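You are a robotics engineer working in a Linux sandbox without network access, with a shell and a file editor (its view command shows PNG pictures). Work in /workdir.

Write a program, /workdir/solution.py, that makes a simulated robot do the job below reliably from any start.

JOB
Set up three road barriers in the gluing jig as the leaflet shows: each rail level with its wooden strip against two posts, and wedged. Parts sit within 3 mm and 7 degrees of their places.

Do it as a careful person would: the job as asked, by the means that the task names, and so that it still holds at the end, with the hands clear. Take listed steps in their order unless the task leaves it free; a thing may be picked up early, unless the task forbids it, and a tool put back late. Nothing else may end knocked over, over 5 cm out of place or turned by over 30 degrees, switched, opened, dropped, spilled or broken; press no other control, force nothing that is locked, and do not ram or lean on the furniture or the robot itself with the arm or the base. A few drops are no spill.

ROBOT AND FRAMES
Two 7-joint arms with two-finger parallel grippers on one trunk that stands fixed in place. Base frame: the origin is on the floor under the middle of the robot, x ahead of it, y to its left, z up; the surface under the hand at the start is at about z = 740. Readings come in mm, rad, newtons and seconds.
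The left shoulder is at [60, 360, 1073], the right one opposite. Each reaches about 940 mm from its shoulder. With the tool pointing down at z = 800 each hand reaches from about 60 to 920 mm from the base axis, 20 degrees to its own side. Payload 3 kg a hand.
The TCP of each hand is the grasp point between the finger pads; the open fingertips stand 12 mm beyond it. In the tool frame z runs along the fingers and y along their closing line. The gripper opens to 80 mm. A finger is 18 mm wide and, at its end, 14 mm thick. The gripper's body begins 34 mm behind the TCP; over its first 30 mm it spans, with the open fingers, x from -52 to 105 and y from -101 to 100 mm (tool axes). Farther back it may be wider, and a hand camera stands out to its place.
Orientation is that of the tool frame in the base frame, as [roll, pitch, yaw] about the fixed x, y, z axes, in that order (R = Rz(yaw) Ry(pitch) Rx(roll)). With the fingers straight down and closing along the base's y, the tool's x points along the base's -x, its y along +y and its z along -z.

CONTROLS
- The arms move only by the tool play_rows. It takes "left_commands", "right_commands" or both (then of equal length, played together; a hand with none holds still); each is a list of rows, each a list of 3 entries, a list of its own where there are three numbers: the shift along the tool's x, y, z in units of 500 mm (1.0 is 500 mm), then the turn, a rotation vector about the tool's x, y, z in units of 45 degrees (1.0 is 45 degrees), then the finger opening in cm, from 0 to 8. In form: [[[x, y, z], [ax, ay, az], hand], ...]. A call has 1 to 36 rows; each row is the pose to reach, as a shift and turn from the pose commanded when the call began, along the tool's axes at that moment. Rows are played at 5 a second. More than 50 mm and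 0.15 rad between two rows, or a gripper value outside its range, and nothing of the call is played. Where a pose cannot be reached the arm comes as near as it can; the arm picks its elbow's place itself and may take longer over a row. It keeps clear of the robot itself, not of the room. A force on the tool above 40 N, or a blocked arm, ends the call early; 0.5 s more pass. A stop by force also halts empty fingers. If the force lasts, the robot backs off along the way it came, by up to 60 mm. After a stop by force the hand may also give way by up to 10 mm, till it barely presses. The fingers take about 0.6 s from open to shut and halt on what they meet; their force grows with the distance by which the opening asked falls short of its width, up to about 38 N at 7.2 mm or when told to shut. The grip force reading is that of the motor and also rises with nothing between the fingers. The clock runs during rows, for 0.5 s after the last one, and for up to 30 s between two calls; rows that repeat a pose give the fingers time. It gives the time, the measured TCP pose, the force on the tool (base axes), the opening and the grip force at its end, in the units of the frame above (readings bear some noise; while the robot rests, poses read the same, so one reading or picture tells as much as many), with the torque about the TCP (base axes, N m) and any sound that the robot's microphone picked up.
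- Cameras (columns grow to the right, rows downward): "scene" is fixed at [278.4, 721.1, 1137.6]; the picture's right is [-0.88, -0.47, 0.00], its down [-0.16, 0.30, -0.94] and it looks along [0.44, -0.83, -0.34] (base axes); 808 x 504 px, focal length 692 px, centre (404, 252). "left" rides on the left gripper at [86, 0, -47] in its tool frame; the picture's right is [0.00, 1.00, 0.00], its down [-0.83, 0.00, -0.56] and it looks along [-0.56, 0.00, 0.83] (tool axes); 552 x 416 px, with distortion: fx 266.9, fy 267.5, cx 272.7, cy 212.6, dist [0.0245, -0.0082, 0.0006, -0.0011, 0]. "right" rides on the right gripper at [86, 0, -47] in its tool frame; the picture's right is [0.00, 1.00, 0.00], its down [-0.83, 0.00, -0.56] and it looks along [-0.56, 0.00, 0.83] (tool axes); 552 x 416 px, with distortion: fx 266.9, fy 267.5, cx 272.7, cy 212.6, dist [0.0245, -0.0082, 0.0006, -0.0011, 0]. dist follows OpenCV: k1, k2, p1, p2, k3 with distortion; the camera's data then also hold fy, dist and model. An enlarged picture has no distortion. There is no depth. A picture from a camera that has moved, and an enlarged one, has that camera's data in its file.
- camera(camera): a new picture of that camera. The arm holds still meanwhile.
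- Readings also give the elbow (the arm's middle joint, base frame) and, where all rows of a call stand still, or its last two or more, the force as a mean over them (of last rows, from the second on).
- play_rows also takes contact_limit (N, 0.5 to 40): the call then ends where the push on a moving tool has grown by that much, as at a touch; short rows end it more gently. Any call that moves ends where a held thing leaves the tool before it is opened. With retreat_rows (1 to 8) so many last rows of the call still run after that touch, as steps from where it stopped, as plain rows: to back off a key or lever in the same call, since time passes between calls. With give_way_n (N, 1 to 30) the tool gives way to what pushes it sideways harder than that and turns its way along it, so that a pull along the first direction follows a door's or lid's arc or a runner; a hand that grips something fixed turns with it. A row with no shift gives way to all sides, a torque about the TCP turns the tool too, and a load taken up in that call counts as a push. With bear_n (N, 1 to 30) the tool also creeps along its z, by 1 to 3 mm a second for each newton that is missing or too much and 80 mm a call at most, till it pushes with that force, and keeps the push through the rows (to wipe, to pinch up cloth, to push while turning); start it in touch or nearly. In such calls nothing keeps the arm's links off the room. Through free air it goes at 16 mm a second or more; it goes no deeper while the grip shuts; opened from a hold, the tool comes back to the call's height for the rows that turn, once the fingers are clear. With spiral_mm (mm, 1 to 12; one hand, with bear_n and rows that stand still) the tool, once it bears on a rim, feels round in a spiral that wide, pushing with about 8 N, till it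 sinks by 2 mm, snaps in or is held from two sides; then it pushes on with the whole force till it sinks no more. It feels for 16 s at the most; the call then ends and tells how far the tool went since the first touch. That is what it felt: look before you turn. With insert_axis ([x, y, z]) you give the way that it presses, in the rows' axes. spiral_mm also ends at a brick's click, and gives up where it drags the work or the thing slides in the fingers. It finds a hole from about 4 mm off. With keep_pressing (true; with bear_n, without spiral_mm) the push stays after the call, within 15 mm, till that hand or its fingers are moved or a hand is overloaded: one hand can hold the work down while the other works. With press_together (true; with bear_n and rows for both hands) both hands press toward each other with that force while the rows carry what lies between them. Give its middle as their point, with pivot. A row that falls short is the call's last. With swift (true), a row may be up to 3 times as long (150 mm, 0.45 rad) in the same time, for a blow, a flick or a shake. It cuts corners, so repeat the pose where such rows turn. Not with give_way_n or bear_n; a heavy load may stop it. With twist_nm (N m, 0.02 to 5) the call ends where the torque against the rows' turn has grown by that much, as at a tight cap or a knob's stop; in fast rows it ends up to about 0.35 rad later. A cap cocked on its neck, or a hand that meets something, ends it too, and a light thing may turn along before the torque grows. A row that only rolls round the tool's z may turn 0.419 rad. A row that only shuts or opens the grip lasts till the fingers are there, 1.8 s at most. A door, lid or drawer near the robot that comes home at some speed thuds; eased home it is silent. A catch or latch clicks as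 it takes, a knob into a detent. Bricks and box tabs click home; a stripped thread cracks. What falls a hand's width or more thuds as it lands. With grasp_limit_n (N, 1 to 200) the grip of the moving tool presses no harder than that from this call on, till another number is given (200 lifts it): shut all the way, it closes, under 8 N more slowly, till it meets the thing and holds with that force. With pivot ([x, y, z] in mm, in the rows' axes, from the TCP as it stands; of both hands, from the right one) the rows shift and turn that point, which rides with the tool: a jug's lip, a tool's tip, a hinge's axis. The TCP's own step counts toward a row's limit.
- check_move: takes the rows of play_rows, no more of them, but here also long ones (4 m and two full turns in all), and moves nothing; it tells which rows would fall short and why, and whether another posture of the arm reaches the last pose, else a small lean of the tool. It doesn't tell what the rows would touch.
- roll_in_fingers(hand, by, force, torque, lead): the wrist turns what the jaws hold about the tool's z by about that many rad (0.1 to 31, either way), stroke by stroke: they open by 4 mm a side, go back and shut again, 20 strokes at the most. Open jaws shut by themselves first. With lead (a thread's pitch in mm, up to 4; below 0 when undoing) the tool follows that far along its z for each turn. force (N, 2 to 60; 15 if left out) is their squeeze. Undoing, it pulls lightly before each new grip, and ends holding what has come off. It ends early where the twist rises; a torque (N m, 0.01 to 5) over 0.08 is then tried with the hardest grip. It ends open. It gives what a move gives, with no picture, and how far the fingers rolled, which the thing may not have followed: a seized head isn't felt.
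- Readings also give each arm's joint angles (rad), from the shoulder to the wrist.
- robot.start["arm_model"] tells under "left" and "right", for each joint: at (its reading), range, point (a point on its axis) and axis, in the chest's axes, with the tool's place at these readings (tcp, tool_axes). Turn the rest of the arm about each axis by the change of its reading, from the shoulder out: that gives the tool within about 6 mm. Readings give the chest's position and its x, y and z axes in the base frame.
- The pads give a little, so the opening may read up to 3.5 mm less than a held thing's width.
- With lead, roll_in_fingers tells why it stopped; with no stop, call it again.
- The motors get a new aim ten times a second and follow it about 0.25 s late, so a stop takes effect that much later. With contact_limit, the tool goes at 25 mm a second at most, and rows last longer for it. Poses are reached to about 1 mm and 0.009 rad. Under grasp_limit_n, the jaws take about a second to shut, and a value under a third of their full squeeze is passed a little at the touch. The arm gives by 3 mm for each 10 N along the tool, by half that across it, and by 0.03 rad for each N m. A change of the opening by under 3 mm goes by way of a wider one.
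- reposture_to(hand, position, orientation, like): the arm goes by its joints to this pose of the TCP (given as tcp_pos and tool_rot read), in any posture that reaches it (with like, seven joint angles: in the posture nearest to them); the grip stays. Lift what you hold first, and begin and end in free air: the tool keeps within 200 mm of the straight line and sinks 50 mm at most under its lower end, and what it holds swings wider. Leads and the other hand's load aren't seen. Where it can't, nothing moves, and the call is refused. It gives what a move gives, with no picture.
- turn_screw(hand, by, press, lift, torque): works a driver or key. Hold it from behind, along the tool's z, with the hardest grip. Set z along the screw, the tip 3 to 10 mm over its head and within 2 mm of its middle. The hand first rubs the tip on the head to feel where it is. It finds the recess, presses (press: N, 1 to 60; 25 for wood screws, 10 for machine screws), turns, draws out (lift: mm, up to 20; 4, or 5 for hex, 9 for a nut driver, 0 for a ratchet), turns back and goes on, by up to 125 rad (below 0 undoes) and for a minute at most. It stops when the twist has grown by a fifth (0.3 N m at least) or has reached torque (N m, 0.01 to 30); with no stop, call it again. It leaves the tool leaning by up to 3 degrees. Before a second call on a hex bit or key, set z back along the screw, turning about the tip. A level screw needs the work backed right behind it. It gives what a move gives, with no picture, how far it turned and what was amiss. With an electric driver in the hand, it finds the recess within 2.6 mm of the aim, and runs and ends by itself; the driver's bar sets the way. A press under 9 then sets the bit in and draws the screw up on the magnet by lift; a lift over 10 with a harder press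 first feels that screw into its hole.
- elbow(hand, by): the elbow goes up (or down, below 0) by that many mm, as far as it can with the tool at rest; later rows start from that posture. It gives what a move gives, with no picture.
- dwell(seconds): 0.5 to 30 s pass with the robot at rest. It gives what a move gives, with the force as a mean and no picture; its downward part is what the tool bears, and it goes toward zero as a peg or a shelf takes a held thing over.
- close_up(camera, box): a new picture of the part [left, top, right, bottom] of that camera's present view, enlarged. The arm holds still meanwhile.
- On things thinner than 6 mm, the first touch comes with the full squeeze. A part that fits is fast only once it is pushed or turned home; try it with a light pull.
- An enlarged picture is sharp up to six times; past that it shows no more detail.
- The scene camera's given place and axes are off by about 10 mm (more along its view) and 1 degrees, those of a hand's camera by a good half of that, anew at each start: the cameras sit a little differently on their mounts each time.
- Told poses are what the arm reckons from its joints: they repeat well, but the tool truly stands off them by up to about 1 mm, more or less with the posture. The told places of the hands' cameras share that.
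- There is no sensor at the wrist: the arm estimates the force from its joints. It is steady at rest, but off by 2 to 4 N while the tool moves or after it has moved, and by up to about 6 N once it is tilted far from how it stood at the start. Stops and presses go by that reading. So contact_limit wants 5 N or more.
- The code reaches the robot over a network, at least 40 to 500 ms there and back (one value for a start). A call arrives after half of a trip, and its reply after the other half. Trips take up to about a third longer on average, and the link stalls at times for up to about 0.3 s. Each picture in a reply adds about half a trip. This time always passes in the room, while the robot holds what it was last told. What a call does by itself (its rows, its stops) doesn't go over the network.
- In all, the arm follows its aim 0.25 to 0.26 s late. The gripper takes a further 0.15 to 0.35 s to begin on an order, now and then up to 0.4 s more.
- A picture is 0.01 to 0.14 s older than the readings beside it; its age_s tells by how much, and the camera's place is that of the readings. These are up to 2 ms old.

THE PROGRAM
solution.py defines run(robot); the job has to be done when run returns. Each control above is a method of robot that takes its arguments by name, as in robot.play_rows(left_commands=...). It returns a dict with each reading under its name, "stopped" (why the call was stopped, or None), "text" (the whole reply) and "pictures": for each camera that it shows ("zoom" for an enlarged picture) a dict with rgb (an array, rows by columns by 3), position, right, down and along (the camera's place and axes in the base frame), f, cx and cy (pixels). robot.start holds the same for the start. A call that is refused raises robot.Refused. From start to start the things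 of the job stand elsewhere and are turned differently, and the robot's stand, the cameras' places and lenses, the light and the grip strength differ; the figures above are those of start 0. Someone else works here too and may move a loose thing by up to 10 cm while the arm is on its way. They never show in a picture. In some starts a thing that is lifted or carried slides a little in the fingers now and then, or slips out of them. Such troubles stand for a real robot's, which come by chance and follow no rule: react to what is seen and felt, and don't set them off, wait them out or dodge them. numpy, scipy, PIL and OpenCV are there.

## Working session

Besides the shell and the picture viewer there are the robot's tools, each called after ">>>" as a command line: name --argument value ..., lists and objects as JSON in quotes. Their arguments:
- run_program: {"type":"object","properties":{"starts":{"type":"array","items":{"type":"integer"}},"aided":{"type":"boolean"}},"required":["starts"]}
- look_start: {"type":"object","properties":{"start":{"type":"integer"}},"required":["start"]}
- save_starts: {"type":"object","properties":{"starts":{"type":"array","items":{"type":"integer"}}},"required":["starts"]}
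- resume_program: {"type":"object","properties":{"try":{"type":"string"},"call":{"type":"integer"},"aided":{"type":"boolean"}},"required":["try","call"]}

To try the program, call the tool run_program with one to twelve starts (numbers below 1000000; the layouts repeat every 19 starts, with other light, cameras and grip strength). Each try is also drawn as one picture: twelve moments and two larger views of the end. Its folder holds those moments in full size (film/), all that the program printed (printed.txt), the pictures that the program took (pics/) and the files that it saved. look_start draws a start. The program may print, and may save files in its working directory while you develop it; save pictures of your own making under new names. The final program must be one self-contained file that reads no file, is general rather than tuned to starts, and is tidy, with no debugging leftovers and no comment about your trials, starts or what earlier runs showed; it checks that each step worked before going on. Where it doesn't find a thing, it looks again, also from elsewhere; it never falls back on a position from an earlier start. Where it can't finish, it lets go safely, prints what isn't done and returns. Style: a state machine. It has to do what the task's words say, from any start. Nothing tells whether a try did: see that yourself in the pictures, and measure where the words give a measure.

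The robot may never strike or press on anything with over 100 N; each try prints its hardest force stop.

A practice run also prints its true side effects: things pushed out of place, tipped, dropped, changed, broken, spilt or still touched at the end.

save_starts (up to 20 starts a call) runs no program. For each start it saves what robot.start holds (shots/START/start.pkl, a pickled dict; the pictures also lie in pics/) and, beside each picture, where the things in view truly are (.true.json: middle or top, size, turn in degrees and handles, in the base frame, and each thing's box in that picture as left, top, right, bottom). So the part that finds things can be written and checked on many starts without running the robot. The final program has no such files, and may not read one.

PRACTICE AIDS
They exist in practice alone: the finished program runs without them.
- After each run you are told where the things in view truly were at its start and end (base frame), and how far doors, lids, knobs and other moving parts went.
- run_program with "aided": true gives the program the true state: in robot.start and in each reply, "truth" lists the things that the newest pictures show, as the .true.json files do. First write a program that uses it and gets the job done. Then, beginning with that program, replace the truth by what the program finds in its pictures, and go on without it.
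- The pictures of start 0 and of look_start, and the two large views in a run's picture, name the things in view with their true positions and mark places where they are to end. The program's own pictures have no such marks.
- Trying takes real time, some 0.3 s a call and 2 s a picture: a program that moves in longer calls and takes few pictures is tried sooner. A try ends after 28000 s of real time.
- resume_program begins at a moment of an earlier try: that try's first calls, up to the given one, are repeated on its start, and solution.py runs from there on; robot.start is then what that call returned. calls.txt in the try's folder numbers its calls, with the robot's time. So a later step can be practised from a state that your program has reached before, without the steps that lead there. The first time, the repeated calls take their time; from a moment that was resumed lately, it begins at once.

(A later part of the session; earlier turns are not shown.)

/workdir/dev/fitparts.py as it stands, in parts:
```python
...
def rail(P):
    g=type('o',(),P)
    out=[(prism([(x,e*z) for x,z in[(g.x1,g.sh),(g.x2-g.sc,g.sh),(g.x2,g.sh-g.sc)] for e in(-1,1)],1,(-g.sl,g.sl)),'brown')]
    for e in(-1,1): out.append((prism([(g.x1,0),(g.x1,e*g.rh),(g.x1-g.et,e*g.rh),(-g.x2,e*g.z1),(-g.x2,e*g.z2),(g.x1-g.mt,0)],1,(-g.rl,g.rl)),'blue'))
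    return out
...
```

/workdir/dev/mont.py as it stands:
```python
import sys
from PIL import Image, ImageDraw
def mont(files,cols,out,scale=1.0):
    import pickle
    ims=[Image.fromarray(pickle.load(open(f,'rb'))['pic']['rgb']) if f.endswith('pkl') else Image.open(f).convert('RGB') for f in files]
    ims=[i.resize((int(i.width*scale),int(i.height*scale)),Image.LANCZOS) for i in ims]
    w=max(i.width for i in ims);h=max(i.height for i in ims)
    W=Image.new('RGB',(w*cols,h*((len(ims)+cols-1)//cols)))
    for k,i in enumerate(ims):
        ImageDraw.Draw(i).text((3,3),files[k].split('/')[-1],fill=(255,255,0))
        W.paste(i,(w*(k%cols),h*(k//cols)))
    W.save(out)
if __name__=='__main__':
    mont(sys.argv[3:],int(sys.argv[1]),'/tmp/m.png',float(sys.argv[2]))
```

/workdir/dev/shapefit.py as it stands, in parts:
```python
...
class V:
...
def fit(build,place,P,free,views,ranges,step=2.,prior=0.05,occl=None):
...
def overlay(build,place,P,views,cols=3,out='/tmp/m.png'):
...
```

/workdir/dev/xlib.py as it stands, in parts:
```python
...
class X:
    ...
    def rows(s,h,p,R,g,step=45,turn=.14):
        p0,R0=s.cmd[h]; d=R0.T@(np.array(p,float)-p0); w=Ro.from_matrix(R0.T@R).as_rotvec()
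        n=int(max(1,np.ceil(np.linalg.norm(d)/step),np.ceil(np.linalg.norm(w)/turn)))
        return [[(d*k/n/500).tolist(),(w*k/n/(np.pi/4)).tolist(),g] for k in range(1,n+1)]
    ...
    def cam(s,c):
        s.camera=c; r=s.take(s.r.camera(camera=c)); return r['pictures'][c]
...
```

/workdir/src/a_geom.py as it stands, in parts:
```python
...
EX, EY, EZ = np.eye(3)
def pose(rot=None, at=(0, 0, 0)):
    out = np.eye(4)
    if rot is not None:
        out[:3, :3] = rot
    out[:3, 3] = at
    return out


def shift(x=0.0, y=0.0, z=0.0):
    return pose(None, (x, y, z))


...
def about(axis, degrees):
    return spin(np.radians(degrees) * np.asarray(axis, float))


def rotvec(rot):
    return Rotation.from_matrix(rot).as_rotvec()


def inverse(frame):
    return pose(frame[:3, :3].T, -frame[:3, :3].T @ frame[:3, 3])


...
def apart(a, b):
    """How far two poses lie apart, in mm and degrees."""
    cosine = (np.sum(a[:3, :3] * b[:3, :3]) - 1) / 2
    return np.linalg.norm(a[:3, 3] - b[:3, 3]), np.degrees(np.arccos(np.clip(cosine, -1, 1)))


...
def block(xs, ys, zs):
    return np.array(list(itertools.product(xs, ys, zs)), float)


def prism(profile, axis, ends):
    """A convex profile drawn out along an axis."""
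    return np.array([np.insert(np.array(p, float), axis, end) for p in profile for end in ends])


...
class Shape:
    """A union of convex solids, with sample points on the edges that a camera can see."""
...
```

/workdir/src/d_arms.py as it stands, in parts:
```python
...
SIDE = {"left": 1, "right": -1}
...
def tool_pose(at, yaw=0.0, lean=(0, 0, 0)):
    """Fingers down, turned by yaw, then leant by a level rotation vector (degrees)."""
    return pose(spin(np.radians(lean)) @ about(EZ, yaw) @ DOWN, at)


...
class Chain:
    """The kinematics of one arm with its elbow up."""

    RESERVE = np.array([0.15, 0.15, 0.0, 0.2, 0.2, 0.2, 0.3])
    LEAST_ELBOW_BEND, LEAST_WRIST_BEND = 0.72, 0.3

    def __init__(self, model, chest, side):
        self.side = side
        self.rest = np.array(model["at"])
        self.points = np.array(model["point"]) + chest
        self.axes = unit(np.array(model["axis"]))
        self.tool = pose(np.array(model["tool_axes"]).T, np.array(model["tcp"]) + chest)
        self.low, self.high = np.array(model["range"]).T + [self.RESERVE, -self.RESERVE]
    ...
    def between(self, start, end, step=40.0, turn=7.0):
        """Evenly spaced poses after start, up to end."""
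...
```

View /tmp/m.png

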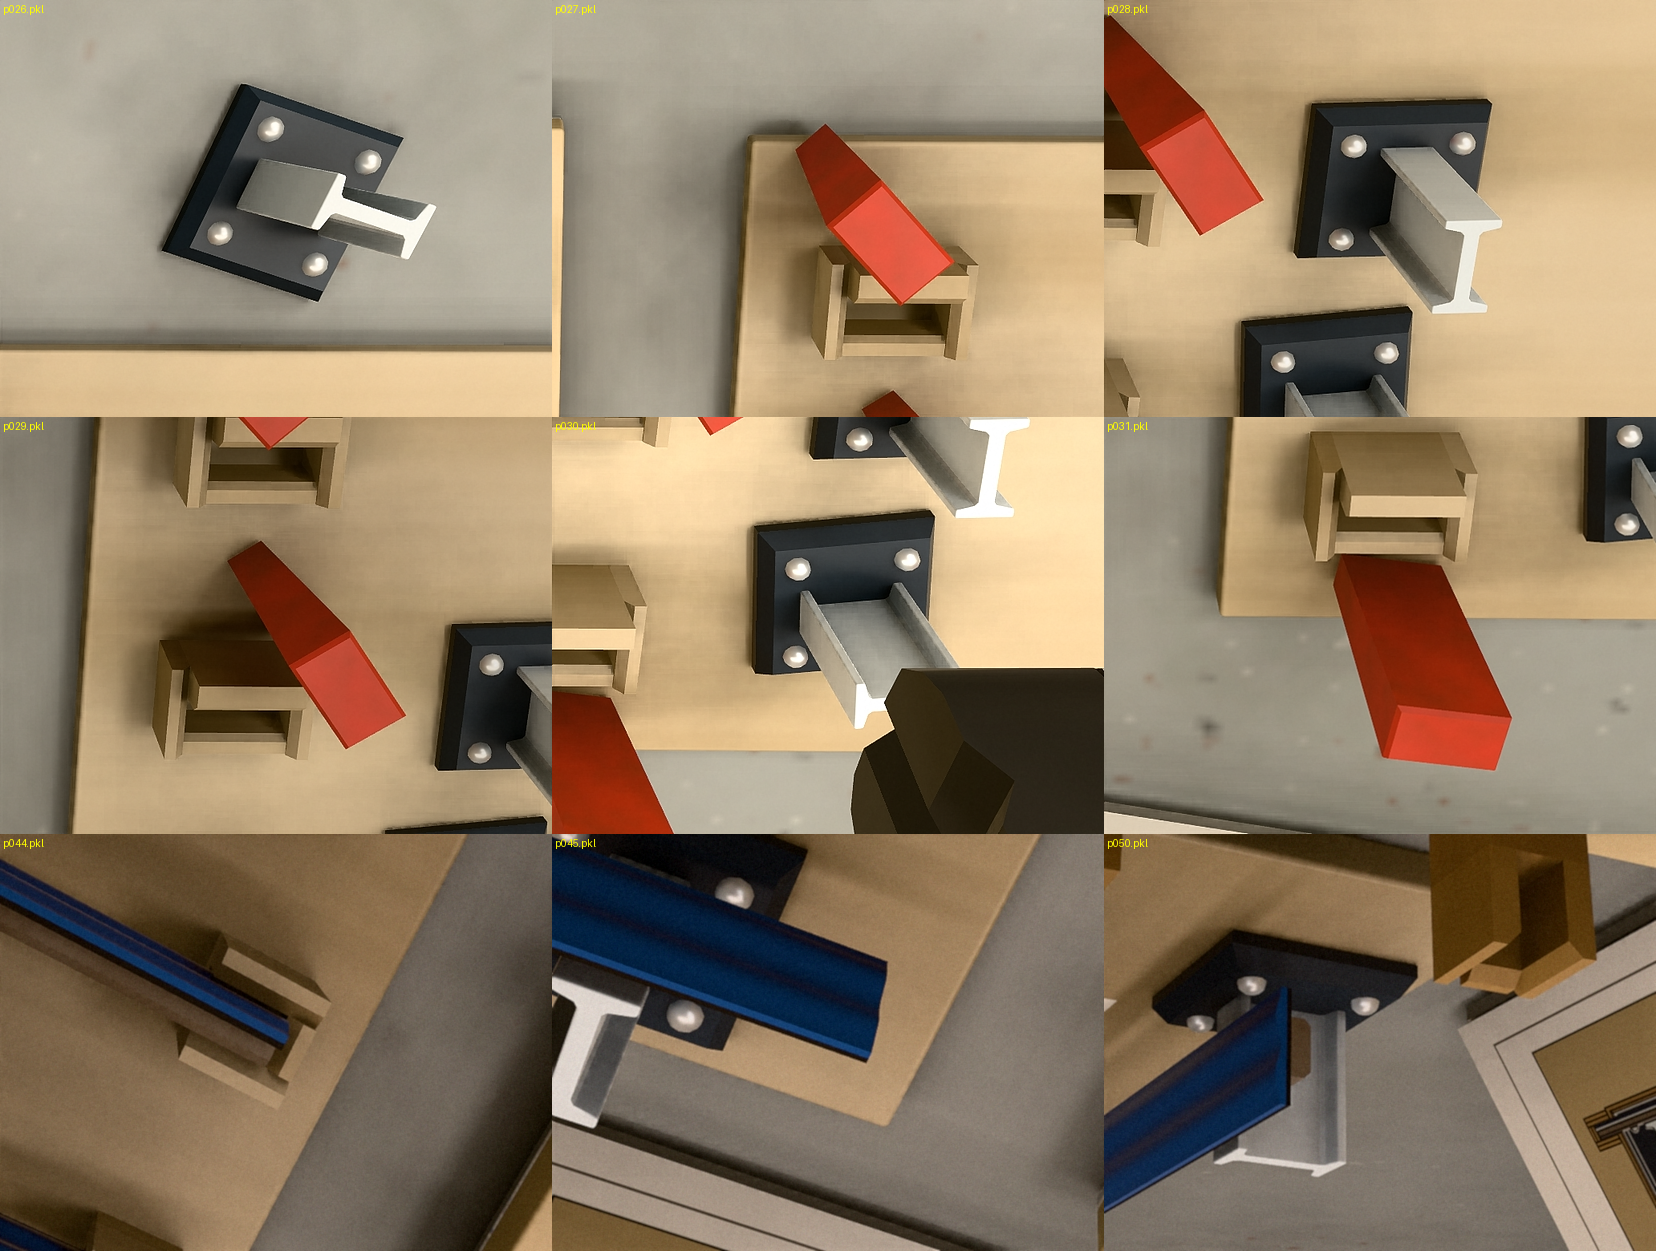

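```bash
cd /workdir && export OMP_NUM_THREADS=1 && cat > /tmp/fb.py <<'E'
exec(open('/workdir/dev/shapefit.py').read())
import io,contextlib
def q(*a,**k):
    with contextlib.redirect_stdout(io.StringIO()) as o: P=fit(*a,**k)
    q.o=o.getvalue(); return P
def socket():
    st=[prism([(s*12.4,0),(s*16.9,0),(s*16.9,14.4),(s*14.4,14.4),(s*12.4,12.4)],0,(-19.4,4.6)) for s in(-1,1)]
    st.append(prism([(-19.4,0),(-9.8,0),(-11.4,18.9),(-13.7,21.8),(-19.4,21.8)],1,(-12.4,12.4)))
    st.append(prism([(4.6,0),(0,0),(0,10.35),(1.5,11.85),(4.6,11.85)],1,(-12.4,12.4)))
    return st
def pboard(P):
    g=type('o',(),P); z=g.bt
    out=[(block((-g.bx,g.bx),(-g.by,g.by),(0,z)),'b')]
    for k in range(3): out+=[(s+(g.hx+k*g.hp,g.hy,z),'w') for s in socket()]
    return out
def rboard(P):
    g=type('o',(),P); z=g.bt
    out=[(block((-g.bx,g.bx),(-g.by,g.by),(0,z)),'b')]
    for k in range(3):
        for s in(-1,1):
            fork=[block((-g.fo,g.fo),(g.fy0,g.fy1),(0,g.seat))]
            for e in(-1,1):
                fork.append(prism([(e*g.fi,g.seat),(e*g.fo,g.seat),(e*g.fo,g.fh),(e*(g.fi+2),g.fh),(e*g.fi,g.fh-2)],1,(g.fy0,g.fy1)))
            fork.append(prism([(g.fe,g.seat),(g.fy1,g.seat),(g.fy1,g.fh),(g.fe+2,g.fh),(g.fe,g.fh-2)],0,(-g.fi,g.fi)))
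            out+=[(f*(1,s,1)+(g.hx+k*g.hp,0,z),'w') for f in fork]
    return out
place=lambda P,v:[pose(about(EZ,P['yaw']),(P['X'],P['Y'],P['Z']))]
for s,h,ns in((1,'left',(27,29,31,28,24,13,17,20,22)),(7,'left',range(13,32)),(0,'right',(53,54,55)),(4,'right',(54,55,56))):
    import os
    vs=[V(f) for n in ns for f in[f'runs/006_start{s}/p%03d.pkl'%n] if os.path.exists(f)]
    P=pickle.load(open(f'runs/006_start{s}/cal.pk','rb'))
    t=[t for t in pickle.load(open(f'runs/006_start{s}/log.pkl','rb'))[0]['truth'] if t['name']==('post board' if h=='left' else 'rail board')][0]
    P.update(X=t['centre'][0],Y=t['centre'][1],yaw=t['yaw']+90,Z=740,bt=8,bx=105)
    if h=='left':
        P.update(by=110,hx=-60,hp=65,hy=-75)
        P=q(pboard,place,P,['X','Y','yaw','hx','hy'],vs,[3,2,1.5],step=3)
        P=q(pboard,place,P,['X','Y','Z','yaw','hx','hy','hp','bx','by'],vs,[1,.7],step=3)
    else:
        P.update(by=120,hx=-85,hp=45,fo=7.6,fi=3.6,fy0=94.2,fy1=109.4,fe=105.4,seat=6,fh=19.5)
        P=q(rboard,place,P,['X','Y','yaw','hx'],vs,[3,2,1.5],step=3)
        P=q(rboard,place,P,['X','Y','Z','yaw','hx','hp','bx','fo','fi','fy0','fy1','fh'],vs,[1,.7],step=3)
    print(t['centre'],q.o.split('[')[0],q.o.split('\n')[1])
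L=pickle.load(open(f'runs/006_start4/log.pkl','rb'))
print({str(t) for d in L for t in d['truth'] if any(k in t['name'] for k in('leaf','shirt','rag'))})
E
python3 /tmp/fb.py; rm -f /tmp/m.png; python3 dev/mont.py 3 1 runs/006_start4/p0{04,44}.pkl runs/006_start0/p004.pkl shots/4/pics/000_{left,right}.png runs/006_start0/p043.pkl
```

```text
Traceback (most recent call last):
  File "/tmp/fb.py", line 32, in <module>
    t=[t for t in pickle.load(open(f'runs/006_start{s}/log.pkl','rb'))[0]['truth'] if t['name']==('post board' if h=='left' else 'rail board')][0]
      ~~~~~~~~~~~~~~~~~~~~~~~~~~~~~~~~~~~~~~~~~~~~~~~~~~~~~~~~~~~~~~~~~~~~~~~~~~~~~~~~~~~~~~~~~~~~~~~~~~~~~~~~~~~~~~~~~~~~~~~~~~~~~~~~~~~~~~~~~^^^
IndexError: list index out of range
```

View /tmp/m.png

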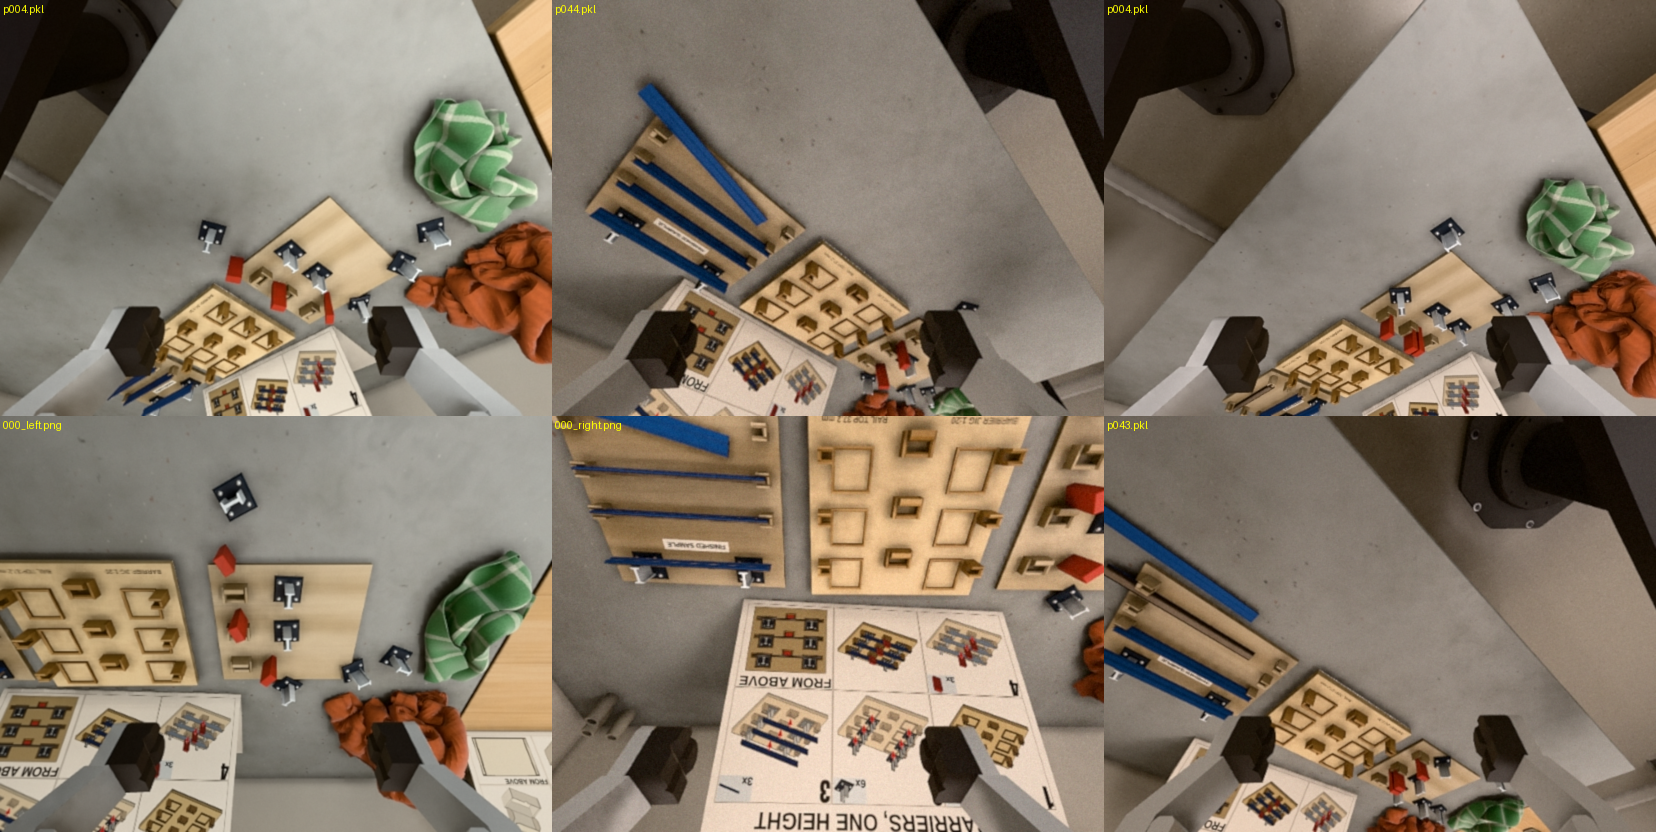

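View /workdir/shots/4/pics/000_scene.png

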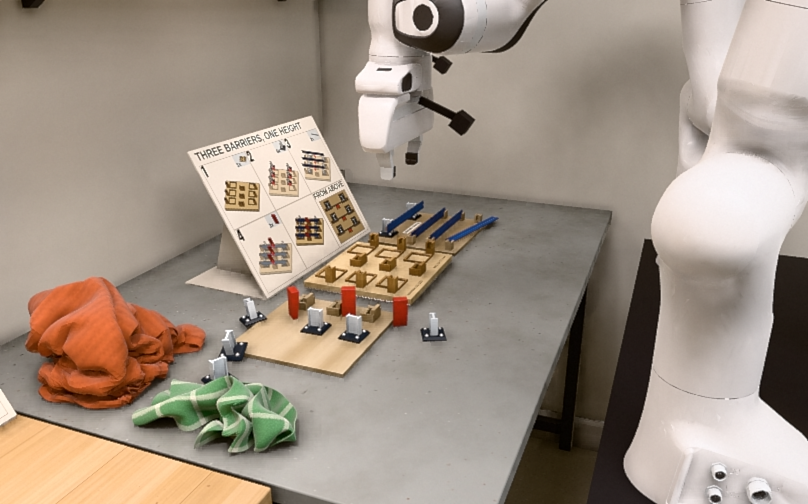

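```bash
cd /workdir && export OMP_NUM_THREADS=1 && sed -i "s/t=\[t for t in pickle.load(open(f'runs\/006_start{s}\/log.pkl','rb'))\[0\]\['truth'\] if/t=[t for d in pickle.load(open(f'runs\/006_start{s}\/log.pkl','rb')) for t in d['truth'] if/" /tmp/fb.py && cat >> /tmp/fb.py <<'E'
def leaf(P):
    g=type('o',(),P); c,s=np.cos(np.radians(g.la_)),np.sin(np.radians(g.la_))
    return [(prism([(0,g.z0),(g.L*c,g.z0+g.L*s),(g.L*c+g.th*s,g.z0+g.L*s-g.th*c),(g.th*s,g.z0-g.th*c)],1,(-g.W,g.W)),'w')]
for s in(4,7):
    P=pickle.load(open(f'runs/006_start{s}/cal.pk','rb'))
    t=[t for d in pickle.load(open(f'runs/006_start{s}/log.pkl','rb')) for t in d['truth'] if 'leaflet' in t['name']][0]
    vs=[v for v in map(V,sorted(glob.glob(f'runs/006_start{s}/p*.pkl'))) if 'dist' in v.d['pic']]
    st=pickle.load(open(f'shots/{s}/start.pkl','rb'))
    for h in('left','right'):
        pickle.dump(dict(pic=st['pictures'][h],hand=h),open(f'/tmp/s{h}.pkl','wb')); vs.append(V(f'/tmp/s{h}.pkl'))
    c=np.array(t['centre'])+about(EZ,t['yaw']+90)@[-96,0,0]
    P.update(X=c[0],Y=c[1],yaw=t['yaw']+90,Z=740,la_=60,L=300,th=3,z0=4,W=210)
    P=q(leaf,place,P,['X','Y','yaw','la_'],vs,[15,8,4],step=2)
    P=q(leaf,place,P,['X','Y','yaw','la_','W','z0'],vs,[3,2],step=2)
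    print(c,q.o.split('[')[0],q.o.split('\n')[1])
overlay(leaf,place,P,vs[2:])
E
rm -f /tmp/m.png; python3 /tmp/fb.py
```

```text
[740.0, 205.0, 755.0] n 1653 med 0.239  {'X': 740.39, 'Y': 205.2, 'Z': 740.41, 'yaw': 0.04, 'hx': -59.72, 'hy': -74.77, 'hp': 65.09, 'bx': 104.56, 'by': 109.54}
[640.0, 205.0, 755.0] n 2161 med 0.235  {'X': 639.22, 'Y': 205.09, 'Z': 739.66, 'yaw': 0.08, 'hx': -59.51, 'hy': -74.93, 'hp': 65.05, 'bx': 104.55, 'by': 109.35}
[742.0, -396.0, 754.0] n 960 med 0.24  {'X': 743.05, 'Y': -398.3, 'Z': 740.29, 'yaw': -0.7, 'hx': -85.42, 'hp': 44.91, 'bx': 104.84, 'fo': 7.74, 'fi': 3.46, 'fy0': 93.94, 'fy1': 109.64, 'fh': 19.54}
[635.0, -347.0, 754.0] n 1408 med 0.123  {'X': 635.08, 'Y': -345.37, 'Z': 739.91, 'yaw': -2.1, 'hx': -84.96, 'hp': 45.06, 'bx': 104.93, 'fo': 7.68, 'fi': 3.47, 'fy0': 94.05, 'fy1': 109.68, 'fh': 20.39}
{"{'name': 'green rag', 'centre': [627.0, 476.0, 761.0], 'corners': [[518.0, 487.0, 762.0], [543.0, 437.0, 759.0], [734.0, 439.0, 757.0], [742.0, 519.0, 752.0]], 'top_z': 811.0, 'own_corners': [[631.0, 537.0, 742.0], [545.0, 501.0, 742.0], [701.0, 497.0, 764.0], [729.0, 489.0, 741.0]], 'lies_open': 0.24}", "{'name': 'barrier leaflet', 'centre': [872.0, -92.0, 873.0], 'size': [420.0, 193.0, 265.0], 'yaw': -93.0, 'tilt': 0, 'foot_top_z': [740.0, 1005.0]}", "{'name': 'orange t-shirt', 'centre': [872.0, 428.0, 784.0], 'corners': [[781.0, 499.0, 743.0], [807.0, 280.0, 747.0], [956.0, 327.0, 742.0], [935.0, 504.0, 801.0]], 'top_z': 884.0, 'own_corners': [[778.0, 420.0, 743.0], [882.0, 447.0, 742.0], [791.0, 299.0, 752.0], [803.0, 488.0, 741.0]], 'lies_open': 0.12, 'neck': [982.0, 396.0, 745.0]}"}
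[776.13156466 -86.9757482  873.        ] n 975 med 0.261  {'X': 774.92, 'Y': -87.08, 'yaw': -2.75, 'la_': 59.86, 'W': 209.52, 'z0': 7.95}
[857.9342654  -55.63938231 873.        ] n 904 med 0.455  {'X': 855.92, 'Y': -55.07, 'yaw': -7.59, 'la_': 59.55, 'W': 210.4, 'z0': 6.41}
```

```bash
cd /workdir && cat > src/b_models.py <<'E'
# ---------------------------------------------------------------- the things of the job

JIG_TOP, BOARD_TOP = 17.4, 8.0
ROWS = (-52.0, 12.0, 76.0)
POST_Y, RAIL_X, RAIL_Z, WEDGE_X = 70.0, -15.0, 26.75, -18.3


def moved(pieces, x=0.0, y=0.0, z=0.0):
    return [(corners + (x, y, z), material) for corners, material in pieces]


def mirrored(profile):
    return [(a, side * b) for a, b in profile for side in (-1, 1)]


def post_pieces():
    """Origin under the middle of the foot, x along the web, z up."""
    foot = np.vstack([block((-19.5, 19.5), (-19.5, 19.5), (0, 2.9)), block((-17, 17), (-17, 17), (6.8,))])
    flange = prism(mirrored([(11.25, 5.65), (9.6, 5.65), (8.6, 1.6)]), 2, (6.8, 37.2))
    web = block((-8.6, 8.6), (-1.6, 1.6), (6.8, 37.2))
    return [(foot, "dark"), (flange, "grey"), (flange * (-1, 1, 1), "grey"), (web, "grey")]


def rail_pieces():
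    """Origin in the middle, x toward the wooden strip, y along the rail."""
    half = prism([(-0.4, 0), (-0.4, 10.5), (-2.2, 10.5), (-3.3, 5.0), (-2.05, 0)], 1, (-105, 105))
    strip = prism(mirrored([(-0.4, 5.46), (2.2, 5.46), (3.3, 4.36)]), 1, (-105, 105))
    return [(half, "blue"), (half * (1, 1, -1), "blue"), (strip, "brown")]


def wedge_pieces():
    """Origin under the straight face, which looks along x; the thin end is down."""
    return [(prism([(0, 0), (-8.4, 0), (-13.9, 52), (0, 52)], 1, (-12, 12)), "red")]


def socket_pieces():
    side = prism([(12.4, 0), (16.9, 0), (16.9, 14.4), (14.4, 14.4), (12.4, 12.4)], 0, (-19.4, 4.6))
    back = prism([(-19.4, 0), (-9.8, 0), (-11.4, 18.9), (-13.7, 21.8), (-19.4, 21.8)], 1, (-12.4, 12.4))
    lip = prism([(4.6, 0), (0, 0), (0, 10.35), (1.5, 11.85), (4.6, 11.85)], 1, (-12.4, 12.4))
    return [(corners, "wood") for corners in (side, side * (1, -1, 1), back, lip)]


def fork_pieces(seat):
    top = seat + 13.5
    prong = prism([(3.5, seat), (7.6, seat), (7.6, top), (5.5, top), (3.5, top - 2)], 1, (94.2, 109.4))
    end = prism([(105.4, seat), (109.4, seat), (109.4, top), (107.4, top), (105.4, top - 2)], 0, (-3.5, 3.5))
    fork = (block((-7.6, 7.6), (94.2, 109.4), (0, seat)), prong, prong * (-1, 1, 1), end)
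    return [(corners * (1, side, 1), "wood") for corners in fork for side in (-1, 1)]


def pocket_pieces():
    profile = [(19.95, 0), (23.6, 0), (23.6, 4.9), (21.45, 4.9), (19.95, 3.4)]
    wall = np.array([(r, side * r, z) for r, z in profile for side in (-1, 1)])
    return [(wall @ about(EZ, turn).T, "wood") for turn in (0, 90, 180, 270)]


def plate(half_x, half_y, bottom, top):
    return [(block((-half_x, half_x), (-half_y, half_y), (bottom, top)), "wood")]


def pair(pieces):
    return moved(pieces, y=-POST_Y) + moved(pieces, y=POST_Y)


def in_rows(pieces, xs, y, z):
    return [piece for x in xs for piece in moved(pieces, x, y, z)]


JIG_PLATE = plate(109.7, 119.75, 4.0, JIG_TOP)
JIG_ROW = pair(pocket_pieces()) + moved(fork_pieces(16.3), RAIL_X) + moved(socket_pieces(), WEDGE_X)
SHAPES = {
    "post": Shape(post_pieces(), 1.6, 2.5),
    "rail": Shape(rail_pieces(), 1.6, 2.5),
    "wedge": Shape(wedge_pieces(), 1.0, 2.5),
    "sample": Shape(pair(post_pieces()) + moved(rail_pieces(), -14.55, 0, RAIL_Z), 3.0),
    "jig": Shape(JIG_PLATE + in_rows(JIG_ROW, ROWS, 0, JIG_TOP), 9.0, 3.5),
    "jig plate": Shape(JIG_PLATE, 3.0, 20.0),
    "post board": Shape(plate(104.7, 109.7, 0, BOARD_TOP)
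                        + in_rows(socket_pieces(), (-59.7, 5.3, 70.3), -75, BOARD_TOP), 5.0, 3.5),
    "rail board": Shape(plate(104.8, 119.8, 0, BOARD_TOP)
                        + in_rows(fork_pieces(6.0), (-85, -40, 5), 0, BOARD_TOP), 5.0, 3.5),
    "leaflet": Shape([(prism([(0, 7), (149, 265), (151.6, 263.5), (2.6, 5.5)], 1, (-210, 210)), "paper")], 3.0, 8.0),
}
HALF_TURNS = {"post": pose(about(EZ, 180)), "rail": pose(about(EX, 180))}
PLACES = ([("post", shift(x, y, JIG_TOP)) for x in ROWS[::-1] for y in (-POST_Y, POST_Y)]
          + [("rail", shift(x + RAIL_X, 0, JIG_TOP + RAIL_Z)) for x in ROWS[::-1]]
          + [("wedge", shift(x + WEDGE_X, 0, JIG_TOP)) for x in ROWS[::-1]])

# The gripper in the tool frame; a finger's y counts outward from the face of its pad.
FINGER = Shape([(prism([(side * x, z) for x, z in ((9.3, -5.5), (9.3, 10.0), (7.0, 12.3)) for side in (-1, 1)],
                       1, (0, 14.4)), "dark"),
                (np.vstack([block((-9.3, 9.3), (0, 14.4), (3,)), block((-10.5, 10.5), (0, 26.5), (-22, -36))]),
                 "grey")], 50.0, 4.0)
GRIPPER = Shape([(corners, "grey") for corners in (
    np.vstack([block((-20, 20), (-101, 101), (-34,)), block((-32, 32), (-103, 103), (-85, -112))]),
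    block((-53, 0), (-17, 17), (-80, -44)),
    prism([(92, -46), (107, -68), (28, -102), (28, -82), (68, -60)], 1, (-14, 14)),
    prism([48 * about(EZ, turn)[0, :2] for turn in range(0, 360, 45)], 2, (-112, -330)),
    prism([96 * about(EZ, turn)[0, :2] for turn in range(0, 360, 45)], 2, (-112, -152)))], 50.0, 9.0)


def alike(kind, frame):
    """All poses in which a part looks the same."""
    return [frame, frame @ HALF_TURNS[kind]] if kind in HALF_TURNS else [frame]


def miss(kind, frame, goal):
    """How far a part's middle is from a goal and how far it is turned, in mm and degrees."""
    middle = shift(*SHAPES[kind].middle)
    return min((apart(twin @ middle, goal @ middle) for twin in alike(kind, frame)), key=lambda m: m[1])


E
sed -i 's/LEAST_ELBOW_BEND, LEAST_WRIST_BEND = 0.72, 0.3/LEAST_ELBOW_BEND, LEAST_WRIST_BEND = 0.72, -0.4/' src/d_arms.py
cat > /tmp/t1.py <<'E'
exec(open('/workdir/dev/xlib.py').read())
def told(p):
    u,_,vt=np.linalg.svd(np.array([p['right'],p['down'],p['along']]).T)
    return pose(u@vt,p['position'])@inverse(NOM)
NOM=pose(np.array([[0,1,0],[-.8269,0,-.56235],[-.56235,0,.8269]]).T,(85.65,0,-47.75))
def run(robot):
    x=X(robot); np.set_printoptions(suppress=True,precision=2,linewidth=200)
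    f=open('out.txt','w')
    def go(h,T,**k):
        r=x.go(h,T[:3,3],T[:3,:3],v=False,**k); return r
    def path(h,T):
        c=Chain(robot.start['arm_model'][h],np.array(robot.start['chest position']),SIDE[h])
        P=c.between(pose(x.cmd[h][1],x.cmd[h][0]),T,200,40)
        for p in P: r=go(h,p)
        return r
    def err(h,T,tag):
        A=told(robot.camera(camera=h)['pictures'][h]); print(tag,h,A[:3,3]-T[:3,3],np.degrees(rotvec(A[:3,:3]@T[:3,:3].T)),x.last[h+'_force'],x.last[h+'_joint angles'],file=f,flush=True)
    h='left'
    for p,k in(((650,50,860),{}),((650,50,830),{}),((650.5,50,830),{}),((649.5,50,830),{}),((650,50.5,830),{}),((650,49.5,830),{}),((650,50,830),{}),((650,50,830),{}),((650,50,790),dict(contact_limit=5)),((650,50,830),dict(contact_limit=5)),((550,250,830),{}),((650,50,830),{})):
        T=tool_pose(p,-90); r=go(h,T,**k); err(h,T,str(p)+str(r['stopped']))
    r=go(h,tool_pose((480,50,800),-90),g=0)
    for lim,step in((5,45),(5,2),(8,45),(8,1)):
        go(h,tool_pose((480,50,765),-90)); t=x.last['t']; r=go(h,tool_pose((480,50,742),-90),contact_limit=lim,step=step); err(h,tool_pose((480,50,752),-90),'touch %s %s %.1f'%(lim,step,r['t']-t)); print(r['stopped'],file=f)
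    go(h,tool_pose((480,50,900),-90),g=2); path(h,tool_pose((480,300,950),-90))
    def ho(h,y,lean): return tool_pose((480,y,880),-90*SIDE[h],(0,lean,0))
    for lean in(45,-45):
        path('right',ho('right',-200,lean));go('right',ho('right',-30,lean),g=2); err('right',ho('right',-30,lean),'A')
        path('left',ho('left',200,-lean))
        for sep in(160,130,110,100,90,80,70):
            T=ho('left',sep-30,-lean)
            c=robot.check_move(left_commands=x.rows('left',T[:3,3],T[:3,:3],2))
            print(sep,c['text'][:300],file=f)
            if 'every row' not in c['text']: break
            go('left',T); err('left',T,sep)
        x.cam('scene'); x.cam('left'); x.cam('right')
        go('left',ho('left',200,-lean))
E
(cat src/a_geom.py src/b_models.py src/d_arms.py dev/xlib.py; tail -n +2 /tmp/t1.py) > solution.py; export OMP_NUM_THREADS=1; time python3 -c "
import solution as s
for k,v in s.SHAPES.items(): print(k,len(v.points),len(v.skin),len(v.planes))
print(len(s.GRIPPER.planes),len(s.FINGER.planes))"
```

```text
post 420 1482 32
rail 770 3366 22
wedge 178 837 6
sample 992 4481 86
jig 1382 16668 420
jig plate 276 402 6
post board 532 10246 90
rail board 642 11000 168
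leaflet 380 4212 6
42 17
real	0m0.864s
user	0m0.796s
sys	0m0.068s
```

>>> run_program --starts '[1]' --aided true

```text
start 1: the program ran to its end; ended at 89 s after 105 calls; force stops 0; side effects: none; picture: runs/007_start1/film.png
truly, at the start (base frame, mm): gluing jig middle [740.0, -70.0, 763.0], turned -90.0 degrees; large barrier post middle [568.0, 366.0, 759.0], turned 122.0 degrees; large barrier post middle [599.0, 215.0, 759.0], turned -17.0 degrees; large barrier rail middle [556.0, -260.0, 743.0], turned 78.0 degrees; red wedge middle [644.0, 115.0, 774.0], turned 44.0 degrees; large barrier post middle [697.0, 381.0, 759.0], turned 157.0 degrees; large barrier post middle [740.0, 203.0, 767.0], turned -88.0 degrees; large barrier rail middle [697.0, -352.0, 764.0], turned -80.0 degrees; red wedge middle [710.0, 140.0, 774.0], turned -145.0 degrees; large barrier post middle [776.0, 382.0, 759.0], turned -31.0 degrees; large barrier post middle [797.0, 196.0, 767.0], turned -173.0 degrees; large barrier rail middle [741.0, -344.0, 764.0], turned -80.0 degrees; red wedge middle [828.0, 134.0, 774.0], turned -98.0 degrees; rail board middle [737.0, -345.0, 754.0], turned -80.0 degrees; finished sample barrier middle [813.0, -332.0, 767.0], turned -80.0 degrees; post board middle [740.0, 205.0, 755.0], turned -90.0 degrees
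truly, at the end (base frame, mm): gluing jig middle [740.0, -70.0, 763.0], turned -90.0 degrees; large barrier post middle [568.0, 366.0, 759.0], turned 122.0 degrees; large barrier post middle [599.0, 215.0, 759.0], turned -17.0 degrees; large barrier rail middle [556.0, -260.0, 743.0], turned 78.0 degrees; red wedge middle [644.0, 115.0, 774.0], turned 44.0 degrees; large barrier post middle [697.0, 381.0, 759.0], turned 157.0 degrees; large barrier post middle [740.0, 203.0, 767.0], turned -88.0 degrees; red wedge middle [710.0, 140.0, 774.0], turned -145.0 degrees; large barrier post middle [776.0, 382.0, 759.0], turned -31.0 degrees; large barrier post middle [797.0, 196.0, 767.0], turned -173.0 degrees; red wedge middle [828.0, 134.0, 774.0], turned -98.0 degrees; post board middle [740.0, 205.0, 755.0], turned -90.0 degrees; green rag middle [727.0, 476.0, 761.0], its own corners [[731.0, 537.0, 742.0], [645.0, 501.0, 742.0], [801.0, 497.0, 764.0], [829.0, 489.0, 741.0]], 24% lying open; rail board middle [737.0, -345.0, 754.0], turned -80.0 degrees
 -0.374, 0.346, -0.665]
left_elbow: [277.0, 259.1, 1294.9]
right_tcp_pos: [574.8, -252.0, 1048.6]
right_tool_rot: [3.142, -0.002, 3.141]
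right_force: [0.6, -1.1, 0.5]
right_moment: [0.02, -0.03, 0.05]
right_grip_width: 80.2
right_grasp_force: 0.1
right_joint angles: [0.12, -0.04, 0.086, 2.176, 0.003, 1.007, 0.204]
right_elbow: [128.1, -345.3, 1391.8]
left joints allow a turn about the tool's z of: [3.491, -3.665]
chest position: [-0.0, 0.0, 1072.9]
chest axes: [[1.0, 0.0, 0.0], [0.0, 1.0, 0.0], [0.0, 0.0, 1.0]]
stopped in row 9 (left hand): the force on the tool changed by as much as was asked; the commanded pose now lies on the row's line, as far along as the tool got
t: 33.2
left_tcp_pos: [480.5, 50.5, 752.4]
left_tool_rot: [-3.14, 0.0, 1.571]
left_force: [0.1, 0.8, 1.9]
left_moment: [-0.3, -0.07, -0.03]
left_grip_width: 0.0
left_grasp_force: 16.8
left_joint angles: [0.351, 0.572, 0.232, 2.258, -0.375, 0.344, -0.667]
left_elbow: [277.9, 260.0, 1295.0]
right_tcp_pos: [574.7, -252.0, 1048.7]
right_tool_rot: [3.142, -0.002, 3.141]
right_force: [0.7, -0.9, 0.1]
right_moment: [-0.1, 0.03, 0.07]
right_grip_width: 80.2
right_grasp_force: 0.0
right_joint angles: [0.12, -0.04, 0.086, 2.176, 0.003, 1.007, 0.204]
right_elbow: [128.1, -345.3, 1391.8]
left joints allow a turn about the tool's z of: [3.491, -3.665]
chest position: [-0.0, 0.0, 1072.9]
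chest axes: [[1.0, 0.0, 0.0], [0.0, 1.0, 0.0], [0.0, 0.0, 1.0]]
stopped in row 1 (left hand): the force on the tool changed by as much as was asked; the commanded pose now lies on the row's line, as far along as the tool got
t: 37.9
left_tcp_pos: [479.6, 49.8, 752.6]
left_tool_rot: [3.134, -0.002, 1.573]
left_force: [-0.3, -0.7, 1.4]
left_moment: [-0.01, 0.04, -0.17]
left_grip_width: 0.0
left_grasp_force: 17.8
left_joint angles: [0.363, 0.571, 0.223, 2.262, -0.386, 0.339, -0.653]
left_elbow: [277.0, 258.0, 1295.1]
right_tcp_pos: [574.8, -252.0, 1048.6]
right_tool_rot: [3.142, -0.002, 3.141]
right_force: [0.7, -1.5, 0.1]
right_moment: [-0.01, 0.1, 0.06]
right_grip_width: 80.2
right_grasp_force: 0.1
right_joint angles: [0.12, -0.04, 0.086, 2.176, 0.003, 1.007, 0.204]
right_elbow: [128.1, -345.3, 1391.8]
left joints allow a turn about the tool's z of: [3.491, -3.665]
chest position: [-0.0, 0.0, 1072.9]
chest axes: [[1.0, 0.0, 0.0], [0.0, 1.0, 0.0], [0.0, 0.0, 1.0]]
stopped in row 15 (left hand): the force on the tool changed by as much as was asked; the commanded pose now lies on the row's line, as far along as the tool got
```

```bash
cd /workdir && cut -c1-260 runs/007_start1/out.txt | grep -v '^stopped\|^the force'; ls runs/007_start1/*.pkl; rm -f /tmp/m.png; python3 dev/mont.py 3 .7 runs/007_start1/p*.pkl
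```

```text
(650, 50, 860)None left [ 0.37 -0.5  -0.46] [-0.06  0.01 -0.22] [-0.4, -0.3, -0.4] [0.234, 0.642, 0.281, 1.737, -0.232, 0.798, -0.953]
(650, 50, 830)None left [ 0.35  0.17 -0.11] [-0.09 -0.05 -0.06] [-1.1, -0.5, 0.0] [0.243, 0.695, 0.267, 1.733, -0.248, 0.745, -0.939]
(650.5, 50, 830)None left [-0.16  0.06  0.02] [-0.11 -0.06 -0.07] [-0.7, 0.9, -0.5] [0.243, 0.695, 0.267, 1.735, -0.248, 0.745, -0.939]
(649.5, 50, 830)None left [-0.26 -0.03 -0.11] [-0.1  -0.06 -0.08] [-0.2, 0.2, 0.4] [0.243, 0.693, 0.267, 1.738, -0.248, 0.744, -0.937]
(650, 50.5, 830)None left [ 0.54 -0.26 -0.15] [-0.13 -0.05 -0.06] [-1.5, 0.1, -0.4] [0.243, 0.695, 0.267, 1.735, -0.248, 0.745, -0.939]
(650, 49.5, 830)None left [ 0.62 -0.34 -0.29] [-0.11 -0.06 -0.09] [-1.3, 0.3, 0.1] [0.244, 0.696, 0.267, 1.731, -0.248, 0.747, -0.939]
(650, 50, 830)None left [ 0.32  0.36 -0.08] [-0.11 -0.04 -0.08] [0.5, -0.3, -1.4] [0.243, 0.695, 0.267, 1.735, -0.248, 0.745, -0.939]
(650, 50, 830)None left [ 0.31  0.36 -0.19] [-0.11 -0.04 -0.08] [0.4, 0.2, -1.3] [0.243, 0.695, 0.267, 1.735, -0.248, 0.745, -0.939]
(650, 50, 790)None left [-0.28 -0.43 -0.2 ] [-0.1  -0.04 -0.08] [1.2, -0.5, 1.7] [0.258, 0.773, 0.248, 1.716, -0.271, 0.686, -0.927]
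(650, 50, 830)None left [-0.    0.15 -0.27] [-0.12 -0.03 -0.08] [0.6, -0.5, -0.4] [0.241, 0.695, 0.269, 1.737, -0.25, 0.744, -0.939]
(550, 250, 830)None left [0.42 0.17 0.09] [-0.09 -0.05 -0.08] [0.6, -1.0, 0.5] [-0.08, 0.325, 0.278, 2.384, -0.195, 0.452, -1.213]
(650, 50, 830)None left [0.04 0.94 0.54] [-0.13 -0.05 -0.07] [-1.1, 0.2, -0.7] [0.229, 0.695, 0.281, 1.737, -0.26, 0.745, -0.932]
touch 5 45 1.6 left [-0.22 -0.06  0.17] [-0.01 -0.02  0.11] [-0.6, -0.7, 0.7] [0.354, 0.572, 0.23, 2.258, -0.372, 0.346, -0.667]
touch 5 2 2.5 left [-0.22 -0.51  0.35] [-0.07 -0.02  0.11] [-0.3, 0.1, 0.4] [0.354, 0.574, 0.232, 2.258, -0.374, 0.346, -0.665]
touch 8 45 1.6 left [0.6  0.62 0.21] [-0.04 -0.03  0.12] [0.1, 0.8, 1.9] [0.351, 0.572, 0.232, 2.258, -0.375, 0.344, -0.667]
touch 8 1 3.6 left [-0.33 -0.07  0.2 ] [ 0.1  -0.46  0.12] [-0.3, -0.7, 1.4] [0.363, 0.571, 0.223, 2.262, -0.386, 0.339, -0.653]
A right [0.16 0.88 0.64] [0.13 0.01 0.25] [-0.8, -0.3, 0.1] [0.246, 0.648, 0.335, 1.698, 0.202, 1.506, -1.072]
160 every row is in reach
160 left [ 0.87  0.31 -0.96] [0.16 0.1  0.11] [1.3, 0.7, -1.1] [-0.113, 0.14, 0.618, 2.548, -2.103, 0.48, 0.897]
130 every row is in reach
130 left [ 0.92  0.4  -0.29] [0.12 0.08 0.14] [2.3, -0.6, -1.2] [-0.07, 0.18, 0.641, 2.51, -2.012, 0.524, 0.843]
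110 every row is in reach
110 left [ 1.25  0.68 -0.31] [0.13 0.09 0.1 ] [1.8, -0.3, -0.9] [-0.042, 0.209, 0.653, 2.482, -1.963, 0.555, 0.813]
100 every row is in reach
100 left [ 1.13  0.97 -0.81] [0.12 0.11 0.08] [0.0, 1.3, -0.7] [-0.028, 0.225, 0.66, 2.466, -1.941, 0.572, 0.801]
90 every row is in reach
90 left [ 0.97  0.78 -0.38] [0.11 0.09 0.11] [1.3, 0.7, -1.3] [-0.012, 0.241, 0.665, 2.45, -1.916, 0.588, 0.785]
80 every row is in reach
80 left [ 0.97  0.18 -0.09] [0.11 0.11 0.11] [0.8, 0.7, -1.1] [0.003, 0.258, 0.672, 2.431, -1.892, 0.606, 0.77]
70 every row is in reach
70 left [ 0.86  0.89 -0.21] [0.12 0.12 0.11] [0.6, 0.4, -2.0] [0.017, 0.274, 0.677, 2.416, -1.871, 0.623, 0.757]
A right [ 0.69 -0.34 -0.03] [-0.2  -0.07 -0.13] [1.8, -3.2, -1.1] [0.688, 0.23, 0.016, 2.384, -1.796, 0.497, 0.796]
160 every row is in reach
160 left [ 0.48 -0.25 -0.17] [-0.   -0.18 -0.17] [0.0, 1.2, 0.4] [-0.209, 0.616, 0.663, 1.892, -0.024, 1.466, -1.066]
130 every row is in reach
130 left [ 0.55  0.52 -0.35] [-0.01 -0.16 -0.12] [0.7, 0.0, 0.9] [-0.162, 0.651, 0.668, 1.845, -0.016, 1.468, -1.023]
110 every row is in reach
110 left [ 0.15 -0.09 -0.14] [-0.02 -0.18 -0.13] [-0.3, 0.0, -0.3] [-0.129, 0.677, 0.674, 1.81, -0.009, 1.47, -0.993]
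100 every row is in reach
100 left [ 0.22  0.31 -0.3 ] [-0.05 -0.18 -0.15] [0.9, 1.1, 0.3] [-0.113, 0.689, 0.675, 1.792, -0.007, 1.471, -0.981]
90 every row is in reach
90 left [ 0.27  0.71 -0.24] [-0.02 -0.19 -0.12] [0.3, 0.5, 1.0] [-0.096, 0.703, 0.677, 1.773, -0.005, 1.473, -0.965]
80 every row is in reach
80 left [0.31 0.13 0.15] [-0.01 -0.18 -0.15] [-0.2, 0.6, 1.5] [-0.077, 0.717, 0.677, 1.751, -0.003, 1.477, -0.951]
70 every row is in reach
70 left [ 0.35  0.01 -0.55] [-0.02 -0.2  -0.13] [0.2, 0.1, 0.4] [-0.058, 0.733, 0.679, 1.728, -0.003, 1.478, -0.937]
runs/007_start1/log.pkl
runs/007_start1/p038.pkl
runs/007_start1/p039.pkl
runs/007_start1/p040.pkl
runs/007_start1/p056.pkl
runs/007_start1/p057.pkl
runs/007_start1/p058.pkl
```

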